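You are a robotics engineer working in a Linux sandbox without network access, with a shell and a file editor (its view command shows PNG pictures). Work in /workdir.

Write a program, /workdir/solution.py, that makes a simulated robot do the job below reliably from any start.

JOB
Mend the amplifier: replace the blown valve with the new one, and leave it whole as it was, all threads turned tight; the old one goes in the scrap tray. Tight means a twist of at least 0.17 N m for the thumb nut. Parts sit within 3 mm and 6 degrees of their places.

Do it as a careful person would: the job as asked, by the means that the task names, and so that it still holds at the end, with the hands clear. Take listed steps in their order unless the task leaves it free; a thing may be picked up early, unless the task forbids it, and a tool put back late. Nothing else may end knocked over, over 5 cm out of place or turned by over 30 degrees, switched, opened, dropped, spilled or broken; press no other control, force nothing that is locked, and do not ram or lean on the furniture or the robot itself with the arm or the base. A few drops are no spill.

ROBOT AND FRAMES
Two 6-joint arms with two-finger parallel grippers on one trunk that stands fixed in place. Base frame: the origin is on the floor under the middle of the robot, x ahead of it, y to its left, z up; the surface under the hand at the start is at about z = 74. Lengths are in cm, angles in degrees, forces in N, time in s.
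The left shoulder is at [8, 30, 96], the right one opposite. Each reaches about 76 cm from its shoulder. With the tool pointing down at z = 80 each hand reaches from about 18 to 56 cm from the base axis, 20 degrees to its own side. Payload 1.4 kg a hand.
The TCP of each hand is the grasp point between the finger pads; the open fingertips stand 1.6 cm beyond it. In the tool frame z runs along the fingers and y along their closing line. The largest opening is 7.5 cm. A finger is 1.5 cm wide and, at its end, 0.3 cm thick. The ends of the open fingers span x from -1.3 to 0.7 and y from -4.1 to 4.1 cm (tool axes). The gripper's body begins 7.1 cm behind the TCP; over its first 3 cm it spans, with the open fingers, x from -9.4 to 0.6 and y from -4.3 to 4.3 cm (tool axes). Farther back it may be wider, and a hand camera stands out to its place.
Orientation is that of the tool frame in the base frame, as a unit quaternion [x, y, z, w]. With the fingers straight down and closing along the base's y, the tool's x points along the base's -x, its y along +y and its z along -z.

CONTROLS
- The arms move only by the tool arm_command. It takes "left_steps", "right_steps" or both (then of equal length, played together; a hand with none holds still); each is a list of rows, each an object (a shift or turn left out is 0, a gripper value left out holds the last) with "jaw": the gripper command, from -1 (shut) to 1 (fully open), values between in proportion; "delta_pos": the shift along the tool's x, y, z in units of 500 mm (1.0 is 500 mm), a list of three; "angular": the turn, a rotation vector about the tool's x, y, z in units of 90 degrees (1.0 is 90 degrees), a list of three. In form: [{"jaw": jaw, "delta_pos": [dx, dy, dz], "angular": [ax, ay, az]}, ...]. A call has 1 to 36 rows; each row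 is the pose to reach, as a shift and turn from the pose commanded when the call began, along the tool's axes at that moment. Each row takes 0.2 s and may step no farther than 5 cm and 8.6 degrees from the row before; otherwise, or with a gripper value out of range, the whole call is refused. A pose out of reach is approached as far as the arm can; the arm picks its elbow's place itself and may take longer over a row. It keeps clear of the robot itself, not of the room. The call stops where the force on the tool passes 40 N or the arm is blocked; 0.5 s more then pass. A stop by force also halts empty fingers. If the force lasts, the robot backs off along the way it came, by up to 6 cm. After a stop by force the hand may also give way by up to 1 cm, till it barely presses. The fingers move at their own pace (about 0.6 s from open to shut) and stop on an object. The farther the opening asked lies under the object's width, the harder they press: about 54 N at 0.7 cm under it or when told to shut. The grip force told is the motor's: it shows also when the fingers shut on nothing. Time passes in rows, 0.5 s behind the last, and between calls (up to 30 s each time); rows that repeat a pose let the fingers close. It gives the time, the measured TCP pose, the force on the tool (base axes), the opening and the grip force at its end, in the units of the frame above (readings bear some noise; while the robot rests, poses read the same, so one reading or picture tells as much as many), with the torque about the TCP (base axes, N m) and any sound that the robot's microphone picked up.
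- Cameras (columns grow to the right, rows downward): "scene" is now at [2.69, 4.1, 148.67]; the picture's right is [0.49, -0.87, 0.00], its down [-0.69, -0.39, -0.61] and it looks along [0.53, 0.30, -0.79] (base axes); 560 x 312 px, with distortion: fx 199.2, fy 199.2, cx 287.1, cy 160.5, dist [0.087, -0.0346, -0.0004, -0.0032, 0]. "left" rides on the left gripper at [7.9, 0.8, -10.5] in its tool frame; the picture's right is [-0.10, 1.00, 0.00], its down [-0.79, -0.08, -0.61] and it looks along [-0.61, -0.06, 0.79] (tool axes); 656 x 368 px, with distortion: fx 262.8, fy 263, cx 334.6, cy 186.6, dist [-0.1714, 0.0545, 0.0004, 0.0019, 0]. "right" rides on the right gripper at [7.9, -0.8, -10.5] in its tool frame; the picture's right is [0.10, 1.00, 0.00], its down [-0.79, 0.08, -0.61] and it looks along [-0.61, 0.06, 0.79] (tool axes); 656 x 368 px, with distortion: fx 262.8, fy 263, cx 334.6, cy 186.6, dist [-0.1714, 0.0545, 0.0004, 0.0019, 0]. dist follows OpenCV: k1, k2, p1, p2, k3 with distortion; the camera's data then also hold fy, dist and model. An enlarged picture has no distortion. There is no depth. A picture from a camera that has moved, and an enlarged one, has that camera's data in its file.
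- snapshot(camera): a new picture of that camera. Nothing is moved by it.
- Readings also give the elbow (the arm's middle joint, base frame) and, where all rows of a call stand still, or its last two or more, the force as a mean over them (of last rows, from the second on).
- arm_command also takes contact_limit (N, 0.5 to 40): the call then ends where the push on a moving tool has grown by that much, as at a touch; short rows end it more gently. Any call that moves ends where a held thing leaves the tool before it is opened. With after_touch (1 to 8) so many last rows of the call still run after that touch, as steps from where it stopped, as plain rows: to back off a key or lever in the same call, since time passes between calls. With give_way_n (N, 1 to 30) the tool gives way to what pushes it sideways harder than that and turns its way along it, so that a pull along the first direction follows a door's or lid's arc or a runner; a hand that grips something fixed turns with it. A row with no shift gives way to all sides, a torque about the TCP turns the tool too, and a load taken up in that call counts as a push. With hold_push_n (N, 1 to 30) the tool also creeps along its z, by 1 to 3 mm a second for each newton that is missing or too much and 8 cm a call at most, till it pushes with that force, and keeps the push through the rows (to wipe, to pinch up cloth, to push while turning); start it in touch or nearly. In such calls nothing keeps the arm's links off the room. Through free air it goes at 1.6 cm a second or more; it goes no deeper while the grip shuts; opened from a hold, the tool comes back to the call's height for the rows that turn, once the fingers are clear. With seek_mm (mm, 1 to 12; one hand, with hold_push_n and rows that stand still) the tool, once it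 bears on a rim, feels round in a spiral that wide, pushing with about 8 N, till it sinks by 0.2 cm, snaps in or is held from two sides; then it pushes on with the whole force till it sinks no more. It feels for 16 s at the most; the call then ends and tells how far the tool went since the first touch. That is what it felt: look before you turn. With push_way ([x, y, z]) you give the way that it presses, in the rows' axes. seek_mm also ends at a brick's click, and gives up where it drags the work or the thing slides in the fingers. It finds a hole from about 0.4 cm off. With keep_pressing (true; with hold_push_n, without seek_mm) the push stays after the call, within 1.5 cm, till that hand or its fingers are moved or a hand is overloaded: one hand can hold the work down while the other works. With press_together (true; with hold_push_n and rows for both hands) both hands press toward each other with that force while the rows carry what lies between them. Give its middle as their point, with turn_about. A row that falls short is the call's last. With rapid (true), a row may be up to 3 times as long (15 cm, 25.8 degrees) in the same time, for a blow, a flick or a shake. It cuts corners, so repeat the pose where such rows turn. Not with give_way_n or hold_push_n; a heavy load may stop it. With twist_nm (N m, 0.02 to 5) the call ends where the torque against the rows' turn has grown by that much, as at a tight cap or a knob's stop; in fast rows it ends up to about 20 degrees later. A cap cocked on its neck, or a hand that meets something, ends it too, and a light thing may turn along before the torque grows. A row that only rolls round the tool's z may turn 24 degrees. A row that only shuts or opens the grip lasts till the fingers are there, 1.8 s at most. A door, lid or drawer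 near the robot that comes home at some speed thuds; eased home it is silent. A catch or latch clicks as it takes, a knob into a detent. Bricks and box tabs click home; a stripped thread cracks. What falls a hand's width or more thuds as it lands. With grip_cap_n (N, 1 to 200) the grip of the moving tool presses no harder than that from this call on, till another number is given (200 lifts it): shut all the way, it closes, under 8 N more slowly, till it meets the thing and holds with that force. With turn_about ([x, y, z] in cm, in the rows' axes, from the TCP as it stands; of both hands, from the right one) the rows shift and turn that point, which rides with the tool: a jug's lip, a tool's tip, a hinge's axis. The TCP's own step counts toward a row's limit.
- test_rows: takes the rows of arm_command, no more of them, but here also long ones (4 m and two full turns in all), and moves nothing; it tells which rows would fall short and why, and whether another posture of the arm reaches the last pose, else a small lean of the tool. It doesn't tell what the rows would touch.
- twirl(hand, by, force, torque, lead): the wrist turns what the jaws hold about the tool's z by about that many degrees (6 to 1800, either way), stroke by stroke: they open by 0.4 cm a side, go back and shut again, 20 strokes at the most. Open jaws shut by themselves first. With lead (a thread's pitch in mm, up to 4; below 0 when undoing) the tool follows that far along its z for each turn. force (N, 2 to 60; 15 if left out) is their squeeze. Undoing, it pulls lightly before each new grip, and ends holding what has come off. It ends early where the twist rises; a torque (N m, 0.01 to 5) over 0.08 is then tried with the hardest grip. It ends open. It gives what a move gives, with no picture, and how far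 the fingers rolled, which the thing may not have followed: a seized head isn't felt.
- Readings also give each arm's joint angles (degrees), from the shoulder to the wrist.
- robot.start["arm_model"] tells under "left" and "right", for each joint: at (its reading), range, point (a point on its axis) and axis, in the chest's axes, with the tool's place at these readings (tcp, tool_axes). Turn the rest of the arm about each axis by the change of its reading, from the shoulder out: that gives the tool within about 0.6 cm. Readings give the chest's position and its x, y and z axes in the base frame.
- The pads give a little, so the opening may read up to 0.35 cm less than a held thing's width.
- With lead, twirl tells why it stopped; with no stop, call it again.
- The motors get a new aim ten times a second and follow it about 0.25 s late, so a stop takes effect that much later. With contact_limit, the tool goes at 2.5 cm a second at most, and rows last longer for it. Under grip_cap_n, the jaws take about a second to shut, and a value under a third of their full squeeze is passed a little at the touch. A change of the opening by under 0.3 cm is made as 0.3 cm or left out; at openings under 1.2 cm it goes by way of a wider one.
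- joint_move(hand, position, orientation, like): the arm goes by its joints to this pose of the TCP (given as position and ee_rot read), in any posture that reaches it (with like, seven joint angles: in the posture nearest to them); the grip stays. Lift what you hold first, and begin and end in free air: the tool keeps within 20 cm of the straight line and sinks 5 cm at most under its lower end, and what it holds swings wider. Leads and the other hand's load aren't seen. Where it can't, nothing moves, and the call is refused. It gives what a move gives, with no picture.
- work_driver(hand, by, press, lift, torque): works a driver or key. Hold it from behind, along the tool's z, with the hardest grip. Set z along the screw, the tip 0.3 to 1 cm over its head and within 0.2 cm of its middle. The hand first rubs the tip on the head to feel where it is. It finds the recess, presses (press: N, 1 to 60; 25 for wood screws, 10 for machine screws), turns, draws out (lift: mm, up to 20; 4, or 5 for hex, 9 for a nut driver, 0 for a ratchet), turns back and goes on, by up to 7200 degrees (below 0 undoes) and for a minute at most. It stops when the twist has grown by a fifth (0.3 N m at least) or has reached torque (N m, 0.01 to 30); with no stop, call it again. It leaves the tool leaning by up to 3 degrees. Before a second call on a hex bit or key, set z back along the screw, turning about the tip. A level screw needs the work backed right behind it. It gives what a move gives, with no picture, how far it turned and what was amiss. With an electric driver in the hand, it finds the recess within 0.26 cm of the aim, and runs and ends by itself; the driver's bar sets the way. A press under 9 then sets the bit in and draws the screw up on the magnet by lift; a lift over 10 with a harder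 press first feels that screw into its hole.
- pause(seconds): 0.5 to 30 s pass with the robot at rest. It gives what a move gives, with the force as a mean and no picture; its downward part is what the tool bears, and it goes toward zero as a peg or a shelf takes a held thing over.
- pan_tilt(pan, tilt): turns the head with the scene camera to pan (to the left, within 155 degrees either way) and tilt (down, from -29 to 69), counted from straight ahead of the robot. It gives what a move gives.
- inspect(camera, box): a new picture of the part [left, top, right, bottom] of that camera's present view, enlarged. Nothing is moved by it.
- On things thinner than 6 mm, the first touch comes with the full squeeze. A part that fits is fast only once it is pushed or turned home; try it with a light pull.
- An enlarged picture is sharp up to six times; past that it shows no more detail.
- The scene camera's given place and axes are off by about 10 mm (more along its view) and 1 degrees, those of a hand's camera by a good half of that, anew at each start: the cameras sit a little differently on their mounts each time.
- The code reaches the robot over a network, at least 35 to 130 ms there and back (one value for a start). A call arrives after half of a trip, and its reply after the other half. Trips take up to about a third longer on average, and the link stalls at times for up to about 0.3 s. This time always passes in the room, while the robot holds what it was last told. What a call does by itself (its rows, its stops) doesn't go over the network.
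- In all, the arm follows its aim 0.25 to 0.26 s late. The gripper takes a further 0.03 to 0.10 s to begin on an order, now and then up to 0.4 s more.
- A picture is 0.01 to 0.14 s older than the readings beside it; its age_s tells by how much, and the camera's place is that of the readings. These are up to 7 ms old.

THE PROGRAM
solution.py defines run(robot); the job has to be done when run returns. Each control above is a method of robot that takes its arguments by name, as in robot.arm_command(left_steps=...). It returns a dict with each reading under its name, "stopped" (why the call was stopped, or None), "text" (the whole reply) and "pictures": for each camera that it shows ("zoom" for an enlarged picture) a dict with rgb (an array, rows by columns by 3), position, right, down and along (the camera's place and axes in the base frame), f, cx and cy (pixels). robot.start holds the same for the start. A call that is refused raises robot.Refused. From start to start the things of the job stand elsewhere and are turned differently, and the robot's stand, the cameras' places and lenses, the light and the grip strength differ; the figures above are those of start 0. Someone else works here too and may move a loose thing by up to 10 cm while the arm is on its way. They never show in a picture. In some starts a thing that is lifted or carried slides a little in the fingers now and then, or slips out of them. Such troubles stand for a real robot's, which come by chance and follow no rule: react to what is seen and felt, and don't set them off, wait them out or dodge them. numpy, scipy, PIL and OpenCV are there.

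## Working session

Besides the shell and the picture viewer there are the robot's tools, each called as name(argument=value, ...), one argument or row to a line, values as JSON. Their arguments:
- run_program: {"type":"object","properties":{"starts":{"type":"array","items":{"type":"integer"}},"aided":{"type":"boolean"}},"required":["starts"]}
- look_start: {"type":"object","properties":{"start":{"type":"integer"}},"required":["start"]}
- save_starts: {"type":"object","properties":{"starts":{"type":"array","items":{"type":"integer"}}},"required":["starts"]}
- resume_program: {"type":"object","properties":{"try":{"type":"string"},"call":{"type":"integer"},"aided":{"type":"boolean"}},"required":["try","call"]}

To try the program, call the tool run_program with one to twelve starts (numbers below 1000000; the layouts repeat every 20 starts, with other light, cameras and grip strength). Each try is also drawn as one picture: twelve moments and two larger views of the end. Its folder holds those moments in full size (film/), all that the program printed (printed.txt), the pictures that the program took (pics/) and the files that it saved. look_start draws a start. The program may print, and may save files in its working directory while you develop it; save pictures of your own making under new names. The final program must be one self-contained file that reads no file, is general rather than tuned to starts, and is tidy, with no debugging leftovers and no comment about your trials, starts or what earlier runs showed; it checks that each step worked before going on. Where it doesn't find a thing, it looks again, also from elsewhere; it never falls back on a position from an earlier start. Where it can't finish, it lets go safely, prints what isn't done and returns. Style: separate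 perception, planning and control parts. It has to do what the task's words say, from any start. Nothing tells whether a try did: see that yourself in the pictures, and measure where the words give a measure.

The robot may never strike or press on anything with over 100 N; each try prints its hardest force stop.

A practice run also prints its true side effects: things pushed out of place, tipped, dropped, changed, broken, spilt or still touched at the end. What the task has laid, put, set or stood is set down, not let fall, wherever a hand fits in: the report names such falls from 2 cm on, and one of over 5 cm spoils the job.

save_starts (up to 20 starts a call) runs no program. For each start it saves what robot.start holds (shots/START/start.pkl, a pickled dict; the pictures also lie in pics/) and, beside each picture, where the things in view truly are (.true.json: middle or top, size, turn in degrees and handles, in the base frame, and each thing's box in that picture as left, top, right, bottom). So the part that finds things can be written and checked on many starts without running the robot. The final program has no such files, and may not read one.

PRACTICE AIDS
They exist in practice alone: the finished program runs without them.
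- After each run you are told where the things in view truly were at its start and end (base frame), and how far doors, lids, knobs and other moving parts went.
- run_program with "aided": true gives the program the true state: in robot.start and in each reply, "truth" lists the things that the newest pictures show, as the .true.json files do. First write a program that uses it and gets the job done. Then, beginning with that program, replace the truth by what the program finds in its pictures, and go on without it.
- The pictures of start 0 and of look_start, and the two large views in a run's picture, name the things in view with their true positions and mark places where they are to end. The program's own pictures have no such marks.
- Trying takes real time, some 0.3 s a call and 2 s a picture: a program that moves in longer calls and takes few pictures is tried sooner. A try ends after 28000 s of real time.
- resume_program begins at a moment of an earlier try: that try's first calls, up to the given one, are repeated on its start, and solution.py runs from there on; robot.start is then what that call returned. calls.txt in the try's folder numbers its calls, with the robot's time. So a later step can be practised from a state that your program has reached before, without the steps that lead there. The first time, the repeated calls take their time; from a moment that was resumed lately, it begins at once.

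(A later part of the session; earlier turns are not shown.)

```bash
cd /workdir/dev; cat p8_skills.py
```

```text
# =============================================================================
# Control: moving about and looking
# =============================================================================

def required(plan, purpose):
    if plan is None:
        raise Trouble(f"found no way to {purpose}")
    return plan


class Lookout:
    """Moves the arms through free air and keeps the world up to date from pictures."""

    def __init__(self, rig):
        self.rig, self.arms, self.calibration = rig, rig.arms, rig.calibration
        self.world = World(rig.calibration, rig.arms)
        self.planner = Planner(self.world)

    def travel(self, arm, goal, opening=None, room=2.4):
        path = self.planner.route(arm, goal, max(arm.opening, opening or 0), room)
        arm.droop = np.zeros(6)
        arm.follow(required(path, f"move the {arm.hand} hand there"), step=2.4 if self.world.load(arm) else 4.8,
                   opening=opening)

    def rest(self, arm, room=3.5):
        if gap(arm.pose, self.planner.rest_pose(arm.hand))[0] > 4:
            self.travel(arm, self.planner.rest_pose(arm.hand), room=room)

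    def rest_arms(self):
        for arm in self.arms.values():
            self.rest(arm)

    def engage(self, hand):
        """A hand's arm, with the other arm out of its way."""
        self.rest(self.arms[other_hand(hand)])
        return self.arms[hand]

    def picture_of(self, camera, thing, pose=None, margin=8):
        corners = corners_of(self.world.shape(thing))
        return self.rig.picture(camera, apply(thing.pose if pose is None else pose, corners), margin)

    def measure_mount(self, arm):
        """Find where a hand's camera sits from how it sees the fingers at different openings."""
        fit, good = None, 0
        for opening in (7.5, 3.0, 5.0, 4.0):
            if abs(arm.opening - opening) > 0.3:
                arm.play([arm.aim] * 2, opening)
            view = self.rig.picture(arm.hand, apply(arm.pose, [(1, -6, -4), (1, 6, -4), (0, 0, 3)]))
            latest = self.world.fit_fingers(view, fit)
            if latest.support > 0.6:
                fit, good = latest, good + 1
            if good == 2:
                break
        if fit:
            self.calibration.mount[arm.hand] = inverse(fit.pose) @ CAMERA_MOUNT[arm.hand]

    def calibrate(self, arm):
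        """Learn an arm's errors by looking at the amplifier from several sides."""
        target, good = apply(self.world.chassis.pose, (0, 2, 11)), 0
        for tool in self.planner.viewpoints(arm.hand, target, (24, 30, 37, 45), 6, 6):
            self.travel(arm, tool, Arm.OPEN, room=5.5)
            good += self.sight_amplifier(arm.hand)
            if good == 3:
                return
        if not good:
            raise Trouble(f"the {arm.hand} hand's camera does not find the amplifier")

    def sight_amplifier(self, camera):
        return self.world.observe_amplifier(self.picture_of(camera, self.world.chassis)) is not None

    def need_amplifier(self, arm):
        if not self.sight_amplifier(arm.hand):
            raise Trouble("the amplifier is not where it was")

    def sight(self, thing, *cameras):
        """Correct the place of a thing on the table, or look for it if someone has moved it."""
        likely = None
        for camera in cameras:
            fit = self.world.fit_resting(self.picture_of(camera, thing, margin=25), thing, thing.pose, 0.6, 4)
            if fit.amount > 25 and fit.support > thing.sure:
                thing.put(fit.pose)
                return
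            if fit.amount > 25 and fit.support > 0.52 and np.linalg.norm(thing.middle(fit.pose) - thing.middle()) < 1.2:
                likely = fit
        thing.lose()
        self.find_in(self.rig.picture(cameras[0]), thing)
        if likely and not thing.known:
            thing.put(likely.pose)
        if not thing.known:
            raise Trouble(f"the {thing.name} is not where it was")

    def sight_load(self, arm, thing):
        """Correct where a thing sits in the hand."""
        view = self.picture_of(arm.hand, thing, margin=25)
        fit = self.world.fit_gripped(view, thing, 0.25, 2.5)
        if fit.support < 0.75:
            wide = self.world.fit_gripped(view, thing, 0.8, 12)
            fit = wide if wide.support > fit.support + 0.1 else fit
        if fit.support > 0.5:
            thing.put(fit.pose, arm)

    def nearest_free_arms(self, target):
        arms = [arm for arm in self.arms.values() if self.world.load(arm) is None]
        return sorted(arms, key=lambda arm: np.linalg.norm(target - arm_base(arm.hand)))

    def hand_views(self, target, distances, room, count):
        """Bring a camera to some places from which it sees a point. Yields its hand at each."""
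        places = ((arm, tool) for arm in self.nearest_free_arms(target)
                  for tool in self.planner.viewpoints(arm.hand, target, distances, room, min(count, 2)))
        for arm, tool in itertools.islice(places, count):
            self.travel(self.engage(arm.hand), tool, Arm.OPEN, room=room - 0.8)
            yield arm.hand

    def outlooks(self):
        """Views of the table: from the head, then from the hands, around the amplifier first."""
        yield self.rig.overview(0.0)
        self.rest_arms()
        for pan in (25.0, -25.0):
            yield self.rig.overview(pan)
        if self.world.chassis.known:
            around = apply(self.world.chassis.pose, [(0, 14, 0), (-15, 4, 0), (15, 4, 0)])
            for target in [*around, *np.column_stack(combinations((40, 65), (0, 25, -25), TABLE))]:
                for hand in self.hand_views(target, (32, 38, 45), 5, 1):
                    yield self.rig.picture(hand)

    def find_near(self, camera, thing, guess):
        """Find out whether, and how, a thing lies near a pose."""
        view, amplifier = self.picture_of(camera, thing, guess, margin=14), thing is self.world.chassis
        pose = self.world.recognise(view, thing, guess, 2.5)
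        thing.known = False
        if pose is not None and amplifier:
            self.calibration.place_amplifier(pose)
            thing.known = self.world.observe_amplifier(view) is not None
        elif pose is not None:
            thing.put(pose)
            if len(thing.slopes) > 1 and np.linalg.norm(thing.middle() - view.pose[:3, 3]) > 36:
                self.look_closely(thing)

    def look_closely(self, thing):
        """Check with a hand's camera on a small thing that was made out from afar."""
        for hand in self.hand_views(thing.middle(), (20, 25, 31), 3.2, 3):
            self.find_near(hand, thing, thing.pose)
            if thing.known:
                return
        thing.lose()

    def find_in(self, view, thing):
        """Look at the likeliest places in a view for a lost thing."""
        for guess in self.world.guesses(view, thing):
            self.find_near(view.camera, thing, guess)
            if thing.known:
                return

    def survey(self, needed, optional=()):
        """Find the things that are lost, and map the table."""
        for number, view in enumerate(self.outlooks()):
            if number == 0 and self.world.chassis.known:
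                self.world.chassis.known = self.sight_amplifier("scene")
            for thing in [*needed, *optional] if number == 0 else needed:
                if not thing.known:
                    self.find_in(self.rig.place_view(view), thing)
            if all(thing.known for thing in needed):
                self.rest_arms()
                self.world.map_table(self.rig.overview(0.0))
                return
        raise Trouble("cannot find the " + " and the ".join(thing.name for thing in needed if not thing.known))

    def locate(self, thing):
        if thing.carrier is None and not thing.known:
            self.survey([self.world.chassis, thing])


# =============================================================================
# Control: handling the parts
# =============================================================================

class Fitting:
    """A gripped part on its way down to its seat. `aside` and heights count from that seat."""

    def __init__(self, arm, chassis, part, pose):
        self.arm, self.chassis, self.part, self.handling = arm, chassis, part, part.handling
        self.seat = inverse(chassis.pose) @ pose
        self.aside, self.guided = np.zeros(2), False

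    def tool(self, height, offset=(0, 0), spin=0.0):
        return (self.chassis.pose @ shift(*(self.aside + offset), height) @ self.seat @ turn_z(spin)
                @ inverse(self.part.offset))

    def place(self):
        x, y, height = (inverse(self.chassis.pose) @ self.part.pose)[:3, 3] - self.seat[:3, 3]
        return np.array([x, y]), height

    def line_up(self, height):
        self.arm.move(self.tool(height), step=0.6)
        self.arm.settle(self.tool(height), self.part.offset[:3, 3], 0.4 * self.handling.capture, 0.6, tries=4)

    def wiggle(self, height, size):
        """Slide the part to and fro across its place while it bears down lightly."""
        angles = np.radians(144 * np.arange(10))
        tools = [self.tool(height, size * np.array([np.cos(a), np.sin(a)]), 3 * size * (n % 3 - 1))
                 for n, a in enumerate(angles)] + [self.tool(height)]
        self.arm.play([self.arm.aim_for(tool) for tool in tools for _ in range(2)])

    def lower(self, goal, enough):
        """Go down in short steps toward a height, till the part is below `enough`."""
        search, misses, height = HoleSearch(self.aside, self.handling.capture), 0, self.place()[1]
        while True:
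            aim = max(height - 1.4, goal)
            self.arm.move(self.tool(aim), step=0.35 if misses or aim < 1.5 else 0.7, rest=1)
            at, reached = self.place()
            if reached > aim + 0.6 and enough < reached < self.handling.slides and misses % 2 == 0:
                self.wiggle(reached - 0.7, min(0.7, 0.3 + 0.1 * misses))
                (at, sunk), self.guided = self.place(), True
                if sunk < reached - 0.35:
                    self.aside, height = at, sunk
                    continue
            if reached < enough and aim < goal + 0.6:
                break
            if reached <= aim + 0.6:
                height = aim
                continue
            misses += 1
            if misses > 14:
                raise Trouble(f"the {self.part.name} does not go on")
            search.missed(self.aside, at)
            self.aside, height = search.best(), reached + 0.4
            self.line_up(height)
        if misses:
            self.aside, self.guided = at, True


class Hands(Lookout):
    """Grasps, carries, sets down and mates parts."""

    def pinch(self, arm, thing, tool, opening):
        """Close a hand on a thing at a tool pose. Returns False if that has to be planned anew."""
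        handling, planned, grasp = thing.handling, tool, inverse(thing.pose) @ tool
        self.travel(self.engage(arm.hand), backed_off(tool, HOVER), opening)
        for _ in range(2):
            before, hover = tool, arm.pose
            if self.world.fitted(thing):
                self.need_amplifier(arm)
            else:
                self.sight(thing, arm.hand)
            tool = thing.pose @ grasp
            if ((np.array(gap(planned, tool)) > (1.6, 7)).any() or gap(hover, arm.pose)[0] > 2
                    or self.calibration.margin(arm.hand, tool) < 1.5):
                return False
            if gap(before, tool)[0] < 0.5:
                break
            arm.move(backed_off(tool, HOVER - 1), step=1)
        arm.move(backed_off(tool, 2.5), step=1.2)
        arm.settle(backed_off(tool, 2.5), PINCH, 0.2, 1.5, tries=2)
        arm.move(tool, step=0.8)
        if gap(arm.pose, tool)[0] > 0.9:
            raise Trouble(f"something keeps the fingers from the {thing.name}")
        arm.settle(tool, PINCH, 0.1, 1.0, tries=3)
        arm.close(handling.force)
        return True

    def grasp(self, thing, hold, pose):
        """Take hold of a thing, at a pose that differs from its own by a spin at most."""
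        arm, handling = self.arms[hold.hand], thing.handling
        tool = pose @ handling.grasps[hold.grasp]
        thing.put(pose, thing.carrier)
        if not self.pinch(arm, thing, tool, self.planner.opening(arm.hand, thing, tool)):
            return False
        if not arm.grips(handling.width):
            raise Trouble(f"the fingers missed the {thing.name}")
        thing.grasp = hold.grasp
        return True

    def rescue(self, thing):
        """Take a thing just as it lies, or as it sits in the hand, and leave it handier."""
        rescue, pose = required(self.planner.rescue(thing), f"get at the {thing.name}")
        arm = self.arms[rescue.hand]
        if thing.carrier is None:
            if not self.pinch(arm, thing, rescue.tool, rescue.opening):
                return
            if not arm.grips(thing.handling.width + 0.3, 0.8):
                raise Trouble(f"the fingers missed the {thing.name}")
            thing.put(arm.pose @ inverse(rescue.grasp), arm)
            thing.grasp, thing.bias, arm.droop = None, np.eye(4), np.zeros(6)
            arm.move(raised(arm.pose, HOVER), step=0.6)
        self.travel(arm, raised(pose @ inverse(thing.offset), HOVER))
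        self.sight_load(arm, thing)
        self.set_down(arm, thing, raised(pose, TABLE + 0.3 - thing.bottom(pose)))
        if len(thing.slopes) > 1:
            self.look_closely(thing)
        if not thing.known:
            raise Trouble(f"the {thing.name} has rolled away")

    def learn_bias(self, arm, part):
        """A gripped part on its seat is at a known place, which shows how its fit errs."""
        part.bias = np.eye(4)
        if self.sight_amplifier(arm.hand):
            fit = self.world.fit_gripped(self.picture_of(arm.hand, part, margin=25), part, 0.25, 2.5)
            if fit.support > 0.6 and np.linalg.norm(part.middle(fit.pose) - part.middle()) < 0.6:
                part.bias = inverse(arm.pose) @ fit.pose @ inverse(part.pose) @ arm.pose

    def take_over(self, arm, thing, pose=None):
        """Note that a thing now rides with a hand, whose pads have centred and squared it."""
        grasp = shift(-PINCH) @ inverse(thing.handling.grasps[thing.grasp])
        slip = shift(-PINCH) @ inverse(arm.pose) @ (thing.pose if pose is None else pose) @ inverse(grasp)
        x, _, z, _, swing, _ = to_twist(slip)
        thing.put(arm.pose @ shift(PINCH) @ from_twist([x, 0, z, 0, swing, 0]) @ grasp, arm)

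    def lift(self, arm, thing):
        """Take a gripped thing straight up off the table or the amplifier."""
        handling, tool = thing.handling, arm.pose
        height = handling.lift if self.world.fitted(thing) else HOVER
        arm.droop = np.zeros(6)
        if self.world.fitted(thing) and handling.snaps:
            for rise in (1.2, 2.0, 2.8, 3.6):
                arm.move(raised(tool, rise), step=0.4, rest=1)
                if arm.pose[2, 3] > tool[2, 3] + 0.4 + 0.3 * rise:
< truncated lines 319-418 >
..., or at least withstands a light pull."""
        tool, foot, self.rig.sounds = arm.pose, part.pose[:3, 3], ""
        arm.close(40)
        for force in (12, 21, 27, 32, 36):
            arm.push(tool, foot, force)
            if "snap" in self.rig.sounds:
                break
        arm.push(tool, foot, 0)
        if "snap" not in self.rig.sounds:
            tool = arm.pose
            arm.push(tool, foot, -5)
            risen = arm.pose[2, 3] - tool[2, 3]
            arm.push(tool, foot, 3)
            if risen > 0.3:
                raise Trouble(f"the {part.name} did not snap in")

    def check_seated(self, arm, part):
        """See that a part sits on its seat."""
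        self.need_amplifier(arm)
        fit = self.world.fit_seated(self.picture_of(arm.hand, part, margin=20), part)
        off = np.linalg.norm(part.middle(fit.pose) - part.middle(self.world.chassis.pose @ part.seat))
        if fit.support < 0.5 or off > 0.6:
            part.lose()
            raise Trouble(f"the {part.name} does not sit right")


# =============================================================================
# Control: turning a thumb nut
# =============================================================================

class Wrench:
    """A hand at a thumb nut. Spins count counter-clockwise, in the nut's seat frame."""

    PITCH, FREE = 0.1, 0.6
    FIRM, TIGHT = 200, 0.3

    def __init__(self, arm, chassis, nut, grasp, low, high):
        self.arm, self.chassis, self.nut = arm, chassis, nut
        self.handling = nut.handling
        self.grasp, self.low, self.high = self.handling.grasps[grasp], low, high
        self.middle = self.spin = (low + high) / 2
        self.height = 0.0

    def nut_pose(self, spin=None):
        return self.chassis.pose @ self.nut.seat @ shift(0, 0, self.height) @ turn_z(self.spin if spin is None else spin)

    def tool(self):
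        return self.nut_pose() @ self.grasp

    def advance(self, spin, threaded):
        self.height = np.clip(self.height + threaded * self.PITCH * (spin - self.spin) / 360, 0, self.FREE)
        self.spin = spin

    def sweep(self, end, threaded, pull=0.0, step=24):
        """Motor poses for a turn to a spin, following the thread or not."""
        aims, count = [], max(1, int(np.ceil(abs(end - self.spin) / step)))
        for spin in np.linspace(self.spin, end, count + 1)[1:]:
            self.advance(spin, threaded)
            aims.append(self.arm.aim_for(raised(self.tool(), pull)))
        return aims

    def wind_back(self, spin):
        """Open the fingers and turn them to a spin."""
        self.arm.open(self.handling.opening - 0.1)
        self.arm.droop /= 2
        self.arm.play(self.sweep(spin, False), rapid=True)
        self.arm.settle(self.tool(), PINCH, 0.15, 3.0, tries=1)
        self.arm.settle(self.tool(), PINCH, 0.4, 5.0, tries=3)

    def stroke(self, end, force, pull=0.0, step=24, **options):
        """Grip the nut and turn it toward a spin. Returns the number of turns, and whether it got there."""
        arm, start = self.arm, self.spin
        aims = [arm.aim] * 2 + self.sweep(end, True, pull, step)
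        free = arm.play(aims, 0, rapid=True, grip_cap_n=force, **options)
        if not free:
            x_axis = (inverse(self.nut_pose((start + end) / 2)) @ arm.pose @ inverse(self.grasp))[:3, 0]
            self.advance((start + end) / 2 + bearing(x_axis), True)
        self.nut.put(self.nut_pose(), self.chassis)
        if not arm.grips(self.handling.width):
            raise Trouble("the fingers lost the thumb nut")
        return abs(self.spin - start) / 360, free

    def comes_off(self):
        """Pull lightly, and take the nut away if it follows."""
        self.arm.move(raised(self.tool(), 2.0), step=0.5, rest=1)
        if self.arm.pose[2, 3] < self.tool()[2, 3] + 0.9:
            self.arm.move(raised(self.tool(), 0.2), step=0.5)
            return False
        self.arm.play(self.sweep(self.middle, False, pull=2.2), rapid=True)
        self.arm.move(raised(self.tool(), HOVER), step=1.2)
        self.nut.put(self.arm.pose @ inverse(self.grasp), self.arm)
        return True

    def is_tight(self):
        """Whether a short, slow turn from a fresh and firm grip meets the twist of a tight nut."""
        self.wind_back(min(self.middle + 36, self.high))
        self.arm.play(self.sweep(self.spin - 6, False))
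        self.arm.close(self.FIRM)
        return not self.stroke(max(self.spin - 60, self.low), self.FIRM, step=6, twist_nm=self.TIGHT)[1]


# =============================================================================
# The job
# =============================================================================

@dataclass
class Step:
    """An action on a thing. The job goes on after a step that is not vital has failed."""

    label: str
    action: object
    thing: Thing = None
    vital: bool = True


class Repair(Hands):
    """The steps of the job. Each goes on from whatever state its thing is in."""

    def __init__(self, rig):
        super().__init__(rig)
        self.holds = {}

    def steps(self):
        world = self.world
        yield Step("finding the parts", self.prepare)
        for part in world.covers:
            yield Step(f"taking off the {part.name}", self.take_off, part)
            yield Step(f"picking up the {part.name}", self.stand_up, part, vital=False)
        for nut in world.nuts:
            yield Step("picking up the thumb nut", self.stand_up, nut, vital=False)
        yield Step("scrapping the blown valve", self.scrap, world.old_valve)
        for part in (world.new_valve, world.shield, world.bar, world.cage):
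            yield Step(f"fitting the {part.name}", self.fit_part, part)
        for nut in sorted(world.nuts[::-1], key=lambda one: not one.known):
            yield Step("tightening a thumb nut", self.fit_nut, nut)
        yield Step("checking the amplifier", self.finish)

    def wake(self):
        """Raise the hands from wherever they start, and move them out of the head's view."""
        for arm in self.arms.values():
            rises = np.arange(0, 12.1, 2)
            arm.move(raised(arm.pose, rises[self.calibration.margin(arm.hand, raised(arm.pose, rises)) > 0].max(initial=0)))
            self.measure_mount(arm)
            self.rest(arm)

    def prepare(self, _):
        world = self.world
        self.wake()
        self.survey([world.chassis])
        for arm in self.arms.values():
            self.calibrate(self.engage(arm.hand))
        self.rest_arms()
        self.survey([world.chassis, world.tray, world.new_valve], [world.stand])
        self.planner.choose_cage_handling()
        self.planner.allot_spots()

    def wrench_for(self, nut, hold=None):
        hold, low, high = required(self.planner.strokes(nut, hold), "turn the thumb nut")
        wrench = Wrench(self.arms[hold.hand], self.world.chassis, nut, hold.grasp, low, high)
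        if self.world.fitted(nut):
            wrench.height = nut.offset[2, 3] - nut.seat[2, 3]
            if not any(self.grasp(nut, hold, wrench.nut_pose()) for _ in range(2)):
                raise Trouble("the amplifier has moved")
        return wrench

    def unscrew(self, nut):
        wrench = self.wrench_for(nut)
        arm, turns = wrench.arm, wrench.height / wrench.PITCH
        if turns == 0:
            self.learn_bias(arm, nut)
        for count in itertools.count():
            if count:
                wrench.wind_back(wrench.low)
            if count % 5 == 1:
                self.sight_amplifier(arm.hand)
            last = turns + (wrench.high - wrench.spin) / 360 > 5.7
            turns += wrench.stroke(wrench.high, wrench.FIRM if count < 2 else 30, pull=0.7 * last)[0]
            if last and wrench.comes_off():
                return
            if turns > 12:
                raise Trouble("the thumb nut does not come off")

    def take_off(self, part):
        if part.carrier is None:
            return
        if part in self.world.nuts and self.world.fitted(part):
            self.unscrew(part)
        if part not in self.planner.spots or self.planner.transfer(part, self.planner.spot(part)) is None:
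            self.planner.allot_spots()
        arm, pose = self.bring(part, lambda: required(self.planner.spot(part), f"put the {part.name} aside"))
        self.holds[part] = Hold(arm.hand, part.grasp)
        self.travel(arm, raised(pose @ inverse(part.offset), HOVER))
        self.sight_load(arm, part)
        self.set_down(arm, part, pose)
        self.sight(part, arm.hand)

    def stand_up(self, part):
        """See to it that a part that may have fallen stands upright on the table."""
        for _ in range(7):
            self.locate(part)
            if part.carrier is None and part.stands_on_table():
                return
            self.rescue(part)
        raise Trouble(f"the {part.name} does not stand up")

    def scrap(self, valve):
        tray = self.world.tray
        self.locate(tray)
        for _ in range(3):
            arm, pose = self.bring(valve, self.planner.in_tray)
            in_tray, before = inverse(tray.pose) @ pose, tray.pose
            self.travel(arm, raised(pose @ inverse(valve.offset), HOVER))
            self.sight_load(arm, valve)
            self.sight(tray, arm.hand, "scene")
            if (np.array(gap(before, tray.pose)) < (1.5, 8)).all():
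                break
        else:
            raise Trouble("the scrap tray does not stay in its place")
        self.set_down(arm, valve, tray.pose @ in_tray)
        self.rest(arm)
        if not self.world.tray_is_filled(self.picture_of("scene", tray)):
            valve.lose()
            raise Trouble("the blown valve is not in the tray")
        self.world.things.remove(valve)

    def fit_part(self, part):
        handling, arm = part.handling, None
        if not self.world.fitted(part):
            place = self.planner.socket if part is self.world.new_valve else lambda: self.planner.seat(part)
            arm, pose = self.bring(part, place, self.holds.get(part))
            self.mate(arm, part, pose)
            if handling.snaps and angle_between(arm.pose[:3, 2], -UP) > 33:
                self.release(arm, part, self.world.chassis)
                arm = None
        if handling.snaps:
            while arm is None:
                hold, pose = required(self.planner.pressing(part), f"press the {part.name} home")
                arm = self.arms[hold.hand] if self.grasp(part, hold, pose) else None
            self.press_home(arm, part)
        if arm:
            self.release(arm, part, self.world.chassis)
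            self.check_seated(arm, part)

    def screw_down(self, wrench):
        """Turn a nut till it is tight. Returns False if it jams early or never gets there."""
        left = wrench.height / wrench.PITCH - wrench.stroke(wrench.low, 15, pull=-0.25, twist_nm=0.3)[0]
        for count in range(70):
            wrench.wind_back(wrench.high)
            if count % 5 == 0:
                self.sight_amplifier(wrench.arm.hand)
            turns, free = wrench.stroke(wrench.low, 30, pull=-0.25, twist_nm=0.15)
            left -= turns
            if not free and all(wrench.is_tight() for _ in range(3)):
                return left < 2
            if left < -5:
                break
        return False

    def fit_nut(self, nut):
        if self.world.fitted(nut):
            wrench = self.wrench_for(nut)
        else:
            arm, _ = self.bring(nut, lambda: self.planner.seat(nut), self.holds.get(nut))
            wrench = self.wrench_for(nut, Hold(arm.hand, nut.grasp))
            self.mate(arm, nut, wrench.nut_pose(), wrench.FREE)
            wrench.height = wrench.FREE
        tight = self.screw_down(wrench)
        self.release(wrench.arm, nut, self.world.chassis)
        if not tight:
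            self.unscrew(nut)
            raise Trouble("the thumb nut did not run down its thread")
        nut.offset = nut.seat

    def finish(self, _):
        self.rest_arms()
        self.rig.overview(0.0)
        if not self.sight_amplifier("scene"):
            raise Trouble("the amplifier does not look as it did")

    def back_off(self):
        """Note what has slipped, open the hands that carry nothing, and get them into free air."""
        for arm in self.arms.values():
            thing = self.world.load(arm)
            if thing and not arm.grips(thing.handling.width, 1.1):
                thing.lose()
            if self.world.load(arm) is None and arm.reading("gripper_force") > 4:
                arm.relax()
                arm.open(min(Arm.OPEN, max(arm.opening + 1.3, 3.5)))
        for arm in sorted(self.arms.values(), key=lambda one: self.world.load(one) is not None):
            arm.move(self.planner.way_out(arm), step=1.0)
            if self.world.load(arm) is None:
                self.rest(arm)

    def recover(self, thing):
        """After a trouble, look at everything afresh."""
        self.back_off()
        world = self.world
        if thing and not thing.known and thing.seat is not None and world.chassis.known:
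            self.rig.overview(0.0)
            seat = world.chassis.pose @ thing.seat
            if np.linalg.norm((thing.pose - seat)[:2, 3]) < 2:
                if world.fit_seated(self.picture_of("scene", thing, seat), thing).support > 0.7:
                    thing.put(seat, world.chassis)
        lost = [one for one in world.things if not one.known and one.carrier is None and one is not world.stand]
        self.survey([world.chassis], lost)
        self.planner.spots.clear()

    def give_up(self):
        """Put down what is in the hands, if there is a way, and move them clear."""
        for action in (self.back_off, self.put_down, self.back_off):
            try:
                action()
            except Trouble as trouble:
                print(f"While letting go: {trouble}.")

    def put_down(self):
        for arm in self.arms.values():
            thing = self.world.load(arm)
            if thing in self.world.covers:
                self.take_off(thing)
            elif thing:
                self.scrap(thing)

    def attempt(self, step):
        for count in range(6 if step.vital else 3):
            try:
                if count:
                    self.recover(step.thing)
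                step.action(step.thing)
                return True
            except Trouble as trouble:
                print(f"While {step.label}: {trouble}.")
        self.give_up()
        return False

    def run(self):
        """Returns the labels of the steps that are not done."""
        steps = self.steps()
        for step in steps:
            if not self.attempt(step) and step.vital:
                return [one.label for one in (step, *steps) if one.vital]
        return []


def run(robot):
    undone = Repair(Rig(robot)).run()
    print("Not done: " + "; ".join(undone) + "." if undone else "The amplifier is mended.")
```

```bash
cd /workdir/dev; sed -n 310,422p p8_skills.py; cat p5_control.py
```

```text
    def lift(self, arm, thing):
        """Take a gripped thing straight up off the table or the amplifier."""
        handling, tool = thing.handling, arm.pose
        height = handling.lift if self.world.fitted(thing) else HOVER
        arm.droop = np.zeros(6)
        if self.world.fitted(thing) and handling.snaps:
            for rise in (1.2, 2.0, 2.8, 3.6):
                arm.move(raised(tool, rise), step=0.4, rest=1)
                if arm.pose[2, 3] > tool[2, 3] + 0.4 + 0.3 * rise:
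                    break
            else:
                arm.relax()
                raise Trouble(f"the {thing.name} does not come out")
        self.take_over(arm, thing, arm.pose @ inverse(tool) @ thing.pose)
        arm.move(raised(tool, max(2.0, arm.pose[2, 3] - tool[2, 3])), step=0.6)
        arm.move(raised(tool, height), step=1.2)
        arm.settle(raised(tool, height), PINCH, 0.8, 5, tries=1)
        if not arm.grips(handling.width) or arm.pose[2, 3] < tool[2, 3] + height - 1.5:
            raise Trouble(f"the {thing.name} did not come along")

    def hand_over(self, valve, giving, taking):
        giver, taker = self.arms[giving.hand], self.arms[taking.hand]
        grasp, back = VALVE_HANDLING.grasps[taking.grasp], shift(0, 0, -HandOvers.BACK)
        self.sight_load(giver, valve)
        pose, spin = required(self.planner.hand_over(valve, giving, taking), f"pass the {valve.name} across")
        self.travel(giver, pose @ inverse(valve.offset))
        self.travel(taker, valve.pose @ spin @ grasp @ back, VALVE_HANDLING.opening + 0.4)
        view = self.picture_of(taker.hand, valve, margin=30)
        doubt = self.calibration.camera_doubt(view) + spread(shift(valve.middle()), 0.35, 2)
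        fit = fit_body([view], valve.pose, valve.solids, doubt, self.world.surroundings(view, valve), spacing=5)
        pose = (fit.pose if fit.support > 0.6 else valve.pose) @ spin
        taker.move(pose @ grasp @ shift(0, 0, -3), step=1.2)
        taker.settle(pose @ grasp @ shift(0, 0, -3), PINCH, 0.15, 1.5, tries=2)
        taker.move(pose @ grasp, step=0.8)
        taker.settle(pose @ grasp, PINCH, 0.12, 1.5, tries=2)
        taker.close(VALVE_HANDLING.force)
        if not taker.grips(VALVE_HANDLING.width):
            raise Trouble(f"the {taker.hand} hand missed the {valve.name}")
        valve.grasp, valve.bias = taking.grasp, np.eye(4)
        self.take_over(taker, valve, pose)
        giver.open(VALVE_HANDLING.opening)
        giver.move(giver.pose @ back, step=1.2)
        if not taker.grips(VALVE_HANDLING.width):
            raise Trouble(f"the {valve.name} slipped")

    def bring(self, thing, place, liked=None):
        """Get a thing into a hand that can put it at a place. Returns that arm and the pose."""
        for _ in range(12):
            self.locate(thing)
            usual = thing.carrier not in self.arms.values() or thing.grasp is not None
            plan = self.planner.transfer(thing, place(), liked=liked) if usual else None
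            if plan is None and not self.world.fitted(thing):
                self.rescue(thing)
                continue
            arm = self.arms[required(plan, f"move the {thing.name}").holds[0].hand]
            if thing.carrier is arm and len(plan.holds) == 1:
                return self.engage(arm.hand), plan.end
            if thing.carrier is arm:
                self.hand_over(thing, *plan.holds[:2])
            elif self.grasp(thing, plan.holds[0], plan.start):
                if self.world.fitted(thing):
                    self.learn_bias(arm, thing)
                self.lift(arm, thing)
        raise Trouble(f"cannot get the {thing.name} in hand")

    def release(self, arm, thing, carrier=None):
        """Let go of a thing where it stands and raise the hand clear of it."""
        arm.relax()
        thing.put(thing.pose, carrier)
        arm.open(thing.handling.opening)
        arm.move(backed_off(arm.pose, HOVER), step=1.2)

    def set_down(self, arm, thing, pose):
        """Lower a thing from just above its place till it is borne, and let go."""
        tool = pose @ inverse(thing.offset)
        arm.move(raised(tool, 1.2), step=1.2)
        lag = arm.pose[2, 3] - tool[2, 3] - 1.2
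        if lag > 0.9:
            raise Trouble(f"something lies where the {thing.name} was to go")
        for depth in (0.55, 1.1, 1.7, 2.3):
            arm.move(raised(tool, -depth - lag), step=0.4, rest=1)
            if arm.pose[2, 3] - tool[2, 3] + depth > 0.35:
                self.release(arm, thing)
                thing.come_to_rest()
                return
        raise Trouble(f"nothing bears the {thing.name}")

    def mate(self, arm, part, pose, bottom=0.0):
        """Feel a part down onto its seat, or to `bottom` above it. The hand keeps its grip."""
        handling, fitting = part.handling, Fitting(arm, self.world.chassis, part, pose)
        self.travel(arm, fitting.tool(handling.lift))
        self.need_amplifier(arm)
        self.sight_load(arm, part)
        arm.move(fitting.tool(handling.lift), step=1)
        for catch, following in zip((None, *handling.catches), (*handling.catches, None)):
            if following is None:
                fitting.lower(bottom - 0.6, (bottom + catch) / 2)
                break
            fitting.lower(following + 0.4, following + 1.0)
            if not fitting.guided and (catch is None or catch - following > 5):
                self.sight_amplifier(arm.hand)
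            fitting.line_up(following + 0.4)
        if handling.slides:
            fitting.wiggle(bottom - 0.6, 0.3)
        arm.relax()
        part.put(self.world.chassis.pose @ shift(0, 0, bottom) @ fitting.seat, self.world.chassis)

    def press_home(self, arm, part):
        """Push a gripped part down till it snaps in, or at least withstands a light pull."""
        tool, foot, self.rig.sounds = arm.pose, part.pose[:3, 3], ""
        arm.close(40)
        for force in (12, 21, 27, 32, 36):
            arm.push(tool, foot, force)


# =============================================================================
# Control: the robot's calls, and moves to true poses
# =============================================================================

class Trouble(Exception):
    """A step did not work."""


class Rig:
    """The robot, its latest readings and its cameras."""

    def __init__(self, robot):
        self.robot, self.readings = robot, dict(robot.start)
        self.lenses, self.sounds = dict(robot.start["pictures"]), ""
        self.calibration = Calibration()
        self.arms = {hand: Arm(self, hand) for hand in HANDS}

    def call(self, name, **arguments):
        before = {hand: arm.joints for hand, arm in self.arms.items()}
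        try:
            reply = getattr(self.robot, name)(**arguments)
        except self.robot.Refused as refusal:
            raise Trouble(f"the robot refused {name}: {refusal}") from refusal
        self.readings.update(reply)
        self.sounds += str(reply.get("heard") or "")
        for hand, arm in self.arms.items():
            if np.abs(arm.joints - before[hand]).max() > 0.15:
                self.calibration.arm_moved(hand, arm.joints - before[hand])
        return reply

    def place_view(self, view):
        view.pose = self.calibration.true_camera(view.camera, view.reported, view.joints)
        return view

    def camera(self, camera):
        if camera == "scene":
            return self.calibration.true_camera(camera, camera_pose(self.lenses[camera]), None)
        return self.arms[camera].pose @ self.calibration.mount[camera]

    def picture(self, camera, points=None, margin=8):
        """A view of the whole field, or enlarged to some base-frame points."""
        lens = self.lenses[camera]
        size = np.array(lens["rgb"].shape[1::-1], float)
        low, high = np.zeros(2), size
        if points is not None:
            local = apply(inverse(self.camera(camera)), points)
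            flat = np.clip(local[:, :2] / np.maximum(local[:, 2:], 1), -1.5, 1.5)
            k1, k2 = lens.get("dist", (0, 0))[:2]
            square = (flat ** 2).sum(1, keepdims=True)
            pixels = lens["f"] * flat * (1 + k1 * square + k2 * square ** 2) + [lens["cx"], lens["cy"]]
            low, high = np.clip(pixels.min(0) - margin, 0, size), np.clip(pixels.max(0) + margin, 0, size)
            half = size * np.clip(((high - low) / size).max(), 1 / 6, 1) / 2
            middle = np.clip((low + high) / 2, half, size - half)
            low, high = middle - half, middle + half
        picture = self.call("inspect", camera=camera, box=[int(v) for v in np.rint(np.r_[low, high])])["pictures"]["zoom"]
        view = View(picture)
        view.camera, view.joints = camera, self.arms[camera].joints if camera in HANDS else None
        return self.place_view(view)

    def overview(self, pan):
        """Turn the head and take a picture of its whole field."""
        self.call("pan_tilt", pan=pan, tilt=57.0)
        self.lenses["scene"] = self.call("snapshot", camera="scene")["pictures"]["scene"]
        return self.picture("scene")


class Arm:
    """One arm. Poses given to it are true ones; `aim` is what its motors were last told."""

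    OPEN = 7.5
    STIFFNESS = np.array([80, 80, 80, 10, 10, 10])  # N m per radian

    def __init__(self, rig, hand):
        self.rig, self.hand = rig, hand
        self.aim = self.read
        self.droop = np.zeros(6)

    def reading(self, name):
        return np.array(self.rig.readings[f"{self.hand}_{name}"], float)

    @property
    def read(self):
        return shift(self.reading("position")) @ turn(Rotation.from_quat(self.reading("ee_rot")).as_rotvec())

    @property
    def joints(self):
        q, side = self.reading("joint angles"), SIDE[self.hand]
        return np.array([-side * q[0], q[1], q[3], q[4], side * (q[5] - 90), -side * q[6]])

    @property
    def true_joints(self):
        return self.joints + self.rig.calibration.joint_errors(self.hand)

    @property
    def pose(self):
        return self.rig.calibration.true_tool(self.hand, self.read, self.joints)

    @property
    def opening(self):
        return float(self.reading("width"))

    def aim_for(self, pose):
        return self.aim_at(self.rig.calibration.joints_for(self.hand, pose) + self.droop)

    def aim_at(self, joints):
        return arm_frames(self.hand, np.clip(joints, JOINT_RANGE[:, 0] + 0.5, JOINT_RANGE[:, 1] - 0.5))[-1]

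    def play(self, aims, opening=None, **options):
        """Send motor poses as rows. Returns False if a limit on the twist ended them."""
        for first in range(0, len(aims), 36):
            rows = []
            for aim in aims[first:first + 36]:
                twist = to_twist(inverse(self.aim) @ aim)
                rows.append({"delta_pos": (twist[:3] / 50).tolist(), "angular": (twist[3:] * 2 / np.pi).tolist()})
                if opening is not None:
                    rows[-1]["jaw"] = float(np.clip(2 * opening / self.OPEN - 1, -1, 1))
            reply = self.rig.call("arm_command", **{self.hand + "_steps": rows}, **options)
            self.aim = self.read if reply["stopped"] or "out of reach" in reply["text"] else aim
            if "torque grew" in str(reply["stopped"]):
                return False
            if reply["stopped"]:
                raise Trouble(f"the {self.hand} arm was stopped ({reply['stopped']})")
        return True

    def follow(self, poses, step=3.5, opening=None, rest=0, **options):
        """Go through true poses on straight lines, at most `step` cm a row."""
        aims, last = [], self.aim
        for pose in poses:
            goal = self.aim_for(pose)
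            twist = to_twist(inverse(last) @ goal)
            distance, angle = gap(last, goal)
            count = max(1, int(np.ceil(max(distance / step, angle / 8.2))))
            aims += [last @ from_twist(twist * (i + 1) / count) for i in range(count)]
            last = goal
        self.play(aims + aims[-1:] * rest, opening, **options)

    def move(self, pose, **options):
        self.follow([pose], **options)

    def settle(self, pose, point=(0, 0, 0), distance=0.07, angle=0.5, tries=5):
        """Nudge the joints against their friction till a point of the tool is where `pose` has it."""
        for _ in range(tries):
            now = self.pose
            if np.linalg.norm(apply(now, point) - apply(pose, point)) < distance and gap(now, pose)[1] < angle:
                return
            calibration = self.rig.calibration
            missing = calibration.joints_for(self.hand, pose) - calibration.joints_for(self.hand, now)
            told = solve_arm(self.hand, self.aim)[0] + 0.9 * missing
            self.droop = np.clip(told - calibration.joints_for(self.hand, pose), -1.5, 1.5)
            self.play([self.aim_at(told)])

    def relax(self):
        """Stop pressing on whatever the hand touches."""
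        self.droop = np.zeros(6)
        self.move(self.pose, step=0.5)

    def push(self, pose, point, force):
        """Press down with a force at a base-frame point, without letting the tool leave `pose`."""
        joints = self.rig.calibration.joints_for(self.hand, pose)
        torques = joint_twists(self.hand, joints).T @ np.r_[-force * UP, np.cross(point, -force * UP)] / 100
        told = np.linspace(solve_arm(self.hand, self.aim)[0], joints + np.degrees(torques / self.STIFFNESS), 5)
        self.play([self.aim_at(joints) for joints in told[[1, 2, 3, 4, 4, 4]]])

    def close(self, force):
        self.play([self.aim], 0, grip_cap_n=force)

    def open(self, opening):
        """Open the fingers, and wait till they have let go."""
        for _ in range(3):
            self.play([self.aim], opening)
            if self.opening > opening - 0.45:
                return
        raise Trouble(f"the {self.hand} hand does not open")

    def grips(self, width, slack=0.5):
        return abs(self.opening - width) < slack and self.reading("gripper_force") > 4
```

```bash
cd /workdir/dev; cat p6_world.py
```

```text
# =============================================================================
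# Perception: the things of the job and where they are
# =============================================================================

PINCH = np.array([-0.1, 0.0, 0.9])


def standing(period):
    """The ways to stand for a thing that looks the same after turning by `period`."""
    return turn_z(np.arange(0, period, 15.0))


def lying(middle, height, tilt):
    """The ways to lie for a round thing, with its middle over the origin."""
    return standing(360) @ shift(0, 0, height) @ turn_y(tilt) @ shift(0, 0, -middle)


def brassiness(view, table_colour):
    rgb = view.without_glare().blurred(1.0) / table_colour
    return (rgb[..., 1] - rgb[..., 2]) / (rgb[..., 1] + rgb[..., 2] + 0.1)


def brass_patch(view, table_colour, near, radius):
    """A mask of the patch that shows most brass within `radius` of a point."""
    brass = ndimage.binary_opening(brassiness(view, table_colour) > 0.17, iterations=2)
    patches = ndimage.label(ndimage.binary_fill_holes(brass))[0]
    around = view.outline(shift(near), [disc(0, 0, radius, 0, "brass")])
    return patches == 1 + np.bincount(patches[around], minlength=2)[1:].argmax()


def fit_outline(view, patch, solids, poses, loyalty=0.0):
    """Slide a body level onto a patch, from whichever of some poses covers it best.

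    The first pose is kept unless another has more support by `loyalty`.
    """
    def middle(mask):
        moments = cv2.moments(mask.astype(np.uint8))
        return view.on_plane(np.array([moments["m10"], moments["m01"]]) / max(moments["m00"], 1), height)

    height = apply(poses[0], bounding_ball(solids)[0])[2]
    fits, goal = [], middle(patch)
    for pose in poses if patch.any() else ():
        pose = shift(*(goal - pose[:3, 3])[:2], 0) @ pose
        pose = shift(goal - middle(view.outline(pose, solids))) @ pose
        outline = view.outline(pose, solids)
        overlap = (outline & patch).sum() / (outline | patch).sum()
        fits.append(Fit(pose, support=overlap ** 2, amount=np.sqrt(patch.sum())))
    return max(fits, key=lambda fit: fit.support + loyalty * (fit is fits[0]), default=Fit(poses[0]))


def face_roughness(view, pose):
    """How much the brightness changes across a nut's top, between its hole and its rim."""
    radii, angles = np.linspace(0.42, 0.98, 15)[:, None], np.linspace(0, 2 * np.pi, 48, endpoint=False)
    points = np.stack(np.broadcast_arrays(radii * np.cos(angles), radii * np.sin(angles), NUT_HEIGHT), -1)
    pixels, depth = view.project(apply(pose, points))
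    shade = np.log(view.colours(pixels, round(max(0.7, 0.02 * view.f / depth.mean()), 1)).mean(-1) + 20)
    return np.abs(shade[4:] + shade[:-4] - 2 * shade[2:-2]).max(0).mean()


def right_way_round(view, pose):
    """A nut's pose, turned over if need be. The face that shows is plain unless it bears the collar."""
    facing = unit(apply(inverse(pose), view.pose[:3, 3]))[2]
    if abs(facing) < 0.42:
        return pose
    over = shift(0, 0, NUT_HEIGHT + COLLAR) @ turn_y(180)
    top_shown = pose if facing > 0 else pose @ over
    return top_shown if face_roughness(view, top_shown) < 0.15 else top_shown @ over


class Thing:
    """A thing of the job. It stands at `offset` from its carrier, or else in the base frame.

    `seat` is its place on the amplifier, `grasp` the number of its latest grasp among those of its
    `handling`, and `bias` the error, in the tool's frame, of its fit when it is in a hand. A fit
    with more support than `sure` leaves no doubt.
    """

    def __init__(self, name, solids, attitudes, seat=None, bulk=None, sure=0.62):
        self.name, self.solids, self.attitudes, self.seat, self.sure = name, solids, attitudes, seat, sure
        self.bulk, self.balls = bulk or solids, cover(solids)
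        self.slopes = np.unique(np.rint(angle_between(attitudes[:, :3, 2], UP)))
        self.known, self.carrier, self.offset = False, None, None
        self.handling, self.grasp, self.bias = None, None, np.eye(4)

    @property
    def pose(self):
        return self.offset if self.carrier is None else self.carrier.pose @ self.offset

    def middle(self, pose=None):
        return apply(self.pose if pose is None else pose, bounding_ball(self.solids)[0])

    def bottom(self, pose):
        return apply(pose, corners_of(self.solids))[:, 2].min()

    def floor(self, pose):
        """The height of what bears it."""
        return self.bottom(pose) if self.bottom(pose) > TABLE + 1.5 else TABLE

    def stands_on_table(self):
        return self.known and self.pose[2, 2] > 0.9 and self.floor(self.pose) == TABLE

    def shown_in(self, view):
        return view.without_glare() if self.solids is NUT else view

    def put(self, pose, carrier=None):
        self.known, self.carrier = True, carrier
        self.offset = pose if carrier is None else inverse(carrier.pose) @ pose

    def come_to_rest(self):
        """Tip into the nearest of the ways to rest on a table."""
        axis, middle = self.pose[:3, 2], self.middle()
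        tips = self.slopes - angle_between(axis, UP)
        tip = turn(np.radians(tips[np.abs(tips).argmin()]) * unit(np.cross(UP, axis)))
        self.put(shift(middle) @ tip @ shift(-middle) @ self.pose)

    def lose(self):
        self.put(self.pose)
        self.known = False


class World:
    """What is believed about the table, and how pictures correct it."""

    def __init__(self, calibration, arms):
        self.calibration, self.arms, self.table = calibration, arms, TableMap()
        self.uncluttered = self.table.explained
        valve_seat, valve_attitudes = shift(0, 0, DECK + 0.1), lying(4, 1.5, 92)
        nut_attitudes = np.vstack([standing(1), lying(0.7, NUT_RADIUS, 90), [shift(0, 0, NUT_HEIGHT) @ turn_y(180)]])
        self.chassis = Thing("amplifier", CHASSIS, standing(360))
        self.nuts = [Thing("thumb nut", NUT, nut_attitudes, shift(x, 0, DECK + CAGE_HEIGHT)) for x in (-STUD_X, STUD_X)]
        self.cage = Thing("guard cage", CAGE, standing(180), shift(0, 0, DECK), CAGE_BULK)
        self.bar = Thing("keeper bar", BAR, standing(180), shift(0, 0, DECK + SHIELD_HEIGHT), sure=0.7)
        self.shield = Thing("valve shield", SHIELD, np.vstack([standing(1), lying(4.4, 2.04, 90)]), shift(0, 0, DECK))
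        self.old_valve = Thing("blown valve", valve_solids("brown"), valve_attitudes, valve_seat, sure=0.73)
        self.new_valve = Thing("new valve", valve_solids("black"), valve_attitudes, valve_seat, sure=0.73)
        self.tray = Thing("scrap tray", TRAY, standing(180), bulk=TRAY_BULK)
        self.stand = Thing("valve stand", STAND, standing(180))
        self.covers = [*self.nuts, self.cage, self.bar, self.shield]
        self.things = [self.chassis, *self.covers, self.old_valve, self.new_valve, self.tray, self.stand]
        self.chassis.carrier, self.chassis.offset = calibration, np.eye(4)
        for part in (*self.covers, self.old_valve):
            part.carrier, part.offset = self.chassis, part.seat

    def load(self, arm):
        return next((thing for thing in self.things if thing.carrier is arm), None)

    def fitted(self, part):
        return part.carrier is self.chassis

    def present(self):
        return [thing for thing in self.things if (self.chassis if self.fitted(thing) else thing).known]

    def shape(self, thing):
        """A thing's solids with those of the parts fitted to it."""
        return thing.solids + [solid.shifted(part.offset[:3, 3])
                               for part in self.things if part.carrier is thing for solid in part.solids]

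    def arm_body(self, arm):
        return np.eye(4), [Balls(*arm_balls(arm.hand, arm.true_joints, arm.opening))]

    def own_bodies(self, view):
        """The robot as a view shows it."""
        return [(np.eye(4), TRUNK)] + [(arm.pose, finger_solids(arm.opening)) if hand == view.camera
                                       else self.arm_body(arm) for hand, arm in self.arms.items()]

    def surroundings(self, view, thing):
        return self.own_bodies(view) + [(other.pose, other.solids) for other in self.present()
                                        if other is not thing and other.carrier is not thing]

    def map_table(self, view):
        colour, self.table = self.table.colour_in(view), TableMap()
        resting = [(thing.pose, thing.solids) for thing in self.present()]
        self.table.update(view, colour, resting, self.own_bodies(view))
        self.uncluttered = self.uncluttered | self.table.explained

    def fit_fingers(self, view, before=None):
        """Fit the fingers in their own camera's view, going on from an earlier fit."""
        view.pose = CAMERA_MOUNT[view.camera]
        pose, doubt = np.eye(4), spread(view.pose, (0.4, 0.4, 0.7), 0.4)
        if before:
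            pose, doubt = before.pose, 2 * before.covariance + 0.003 * doubt
        return fit_body([view], pose, finger_solids(self.arms[view.camera].opening), doubt, spacing=4)

    def observe_amplifier(self, view):
        """Learn from a picture of the amplifier. Returns the fit if it is good enough."""
        calibration = self.calibration
        calibration.loosen_amplifier(0.02, 0.05)
        doubt = 2 * calibration.amplifier_doubt(view) + spread(view.pose, 0.1, 0.3)
        fit = fit_body([view], calibration.amplifier, self.shape(self.chassis), doubt,
                       self.surroundings(view, self.chassis))
        if fit.support < 0.6 or fit.amount < 40 or calibration.surprise(view, fit)[2] > 7:
            return None
        calibration.learn(view, fit)
        view.pose = calibration.true_camera(view.camera, view.reported, view.joints)
        return fit

    def fit_resting(self, view, thing, guess, distance, angle):
        """Fit a thing that may have slid and turned on the table by about so much."""
        if thing in self.nuts and guess[2, 2] < 0.9:
            patch = brass_patch(view, self.table.colour_in(view), thing.middle(guess), 3 * distance)
            return fit_outline(view, patch, NUT, turn_z(angle * np.r_[0:7, -6:0]) @ guess, loyalty=0.03)
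        freedom = spread(shift(thing.middle(guess)), (distance, distance, 0.05), (0.3, 0.3, angle))
        fit = fit_body([thing.shown_in(view)], guess, self.shape(thing), self.calibration.camera_doubt(view) + freedom,
                       self.surroundings(view, thing), spacing=5)
        if thing is not self.chassis:
            # The distance told by its size is about as doubtful as the height of the table.
            ray, sunk = thing.middle(fit.pose) - view.pose[:3, 3], thing.floor(guess) - thing.bottom(fit.pose)
            fit.pose = shift(0.4 * sunk * ray[2] * ray / (ray @ ray)) @ fit.pose
        return fit

    def fit_gripped(self, view, thing, distance, angle):
        """Fit a thing that may have slid and swung between the fingers by about so much."""
        tool = self.arms[view.camera].pose
        freedom = spread(tool @ shift(PINCH), (distance, 0.04, distance), (0.4, angle, 0.4))
        bias = tool @ thing.bias @ inverse(tool)
        fit = fit_body([thing.shown_in(view)], bias @ thing.pose, thing.solids, freedom,
                       self.surroundings(view, thing), spacing=5)
        fit.pose = inverse(bias) @ fit.pose
        return fit

    def fit_seated(self, view, part):
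        """Fit a part that should be sitting on its seat."""
        pose = self.chassis.pose @ part.seat
        freedom = spread(shift(part.middle(pose)), (0.12, 0.12, 0.5), (1.5, 1.5, 1.5))
        return fit_body([view], pose, part.solids, freedom, self.surroundings(view, part), spacing=5)

    def tray_is_filled(self, view):
        """Whether something covers a part of the tray's floor."""
        x, y = combinations(np.linspace(-5.5, 5.5, 34), np.linspace(-4, 4, 25))
        pixels, depth = view.project(apply(self.tray.pose, np.column_stack([x, y, 0 * x + TRAY_FLOOR])))
        seen = view.contains(pixels) & (view.cast(pixels, self.own_bodies(view))[0] > depth)
        return (warmth(view.colours(pixels[None])[0][seen]) > -0.08).sum() > 20

    def resting_points(self, view, pixel):
        """Where the middle of a nut that shows at a pixel can be: over the table, or on top of something."""
        points = [view.on_plane(pixel, TABLE + 0.7)]
        for thing in self.present():
            for solid in thing.bulk:
                point = view.on_plane(pixel, apply(thing.pose, solid.corners)[:, 2].max() + 0.7)
                if solid.distance(apply(inverse(thing.pose), [point - 0.7 * UP]))[0] < 0.2:
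                    points.append(point)
        return [point for point in points if self.table.lookup(self.uncluttered, point, False)]

    def nut_guesses(self, view, nut):
        """Places where a view shows a bit of brass that belongs to nothing else."""
        brass = brassiness(view, self.table.colour_in(view)) > 0.26
        stats, pixels = cv2.connectedComponentsWithStats(brass.astype(np.uint8))[2:]
        pixels, sizes = pixels[1:], np.sqrt(stats[1:, cv2.CC_STAT_AREA]) / view.f
        hidden_from, found = view.cast(pixels, self.surroundings(view, nut))[0], []
        for pixel, size, limit in zip(pixels[sizes > 0.005], sizes[sizes > 0.005], hidden_from[sizes > 0.005]):
            for point in self.resting_points(view, pixel):
                depth = view.project(point)[1]
                if depth < limit and 0.6 < size * depth < 3.4:
                    doubt = 0.1 * np.linalg.norm(point - nut.middle()) + abs(size * depth - 2)
                    found.append((doubt, shift(point - 0.7 * UP)))
        return [pose for _, pose in sorted(found, key=lambda hit: hit[0])[:4]]

    def guesses(self, view, thing):
        """Where in a view a lost thing may be, the likeliest first."""
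        if thing in self.nuts:
            return self.nut_guesses(view, thing)
        found = scan(view, self.table, self.shape(thing), thing.attitudes, self.surroundings(view, thing), 4)
        if thing is not self.chassis and thing.offset is not None:
            found.sort(key=lambda hit: 0.003 * np.linalg.norm(thing.middle(hit[1]) - thing.middle()) - hit[0])
        return [pose for score, pose in found if score > 0.1]

    def recognise_nut(self, view, nut, guess, radius):
        patch, floor = brass_patch(view, self.table.colour_in(view), nut.middle(guess), radius), nut.floor(guess)
        fit = fit_outline(view, patch, NUT, raised(np.concatenate([nut.attitudes, turn_z(7.5) @ nut.attitudes]), floor))
        if fit.support < 0.52:
            return None
        pose = right_way_round(view, fit.pose)
        return fit_outline(view, patch, NUT, [raised(pose, floor - nut.bottom(pose))]).pose

    def recognise(self, view, thing, guess, radius):
        """The pose of a thing that a view shows within `radius` of a guess, if it does."""
        if thing in self.nuts:
            return self.recognise_nut(view, thing, guess, radius)
        near = guess[:3, 3] if thing is self.chassis else thing.middle(guess)
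        others, fits = self.surroundings(view, thing), []
        for slope in thing.slopes:
            attitudes = thing.attitudes[np.abs(angle_between(thing.attitudes[:, :3, 2], UP) - slope) < 1]
            found = search(view, self.table, self.shape(thing), attitudes, near, radius, others, 2 if slope > 45 else 1)
            fits += [self.fit_resting(view, thing, guess, 0.8, 8) for score, guess in found if score > 0.15]
        best = max(fits, key=lambda fit: fit.support, default=None)
        return best.pose if best and best.support > thing.sure else None
```

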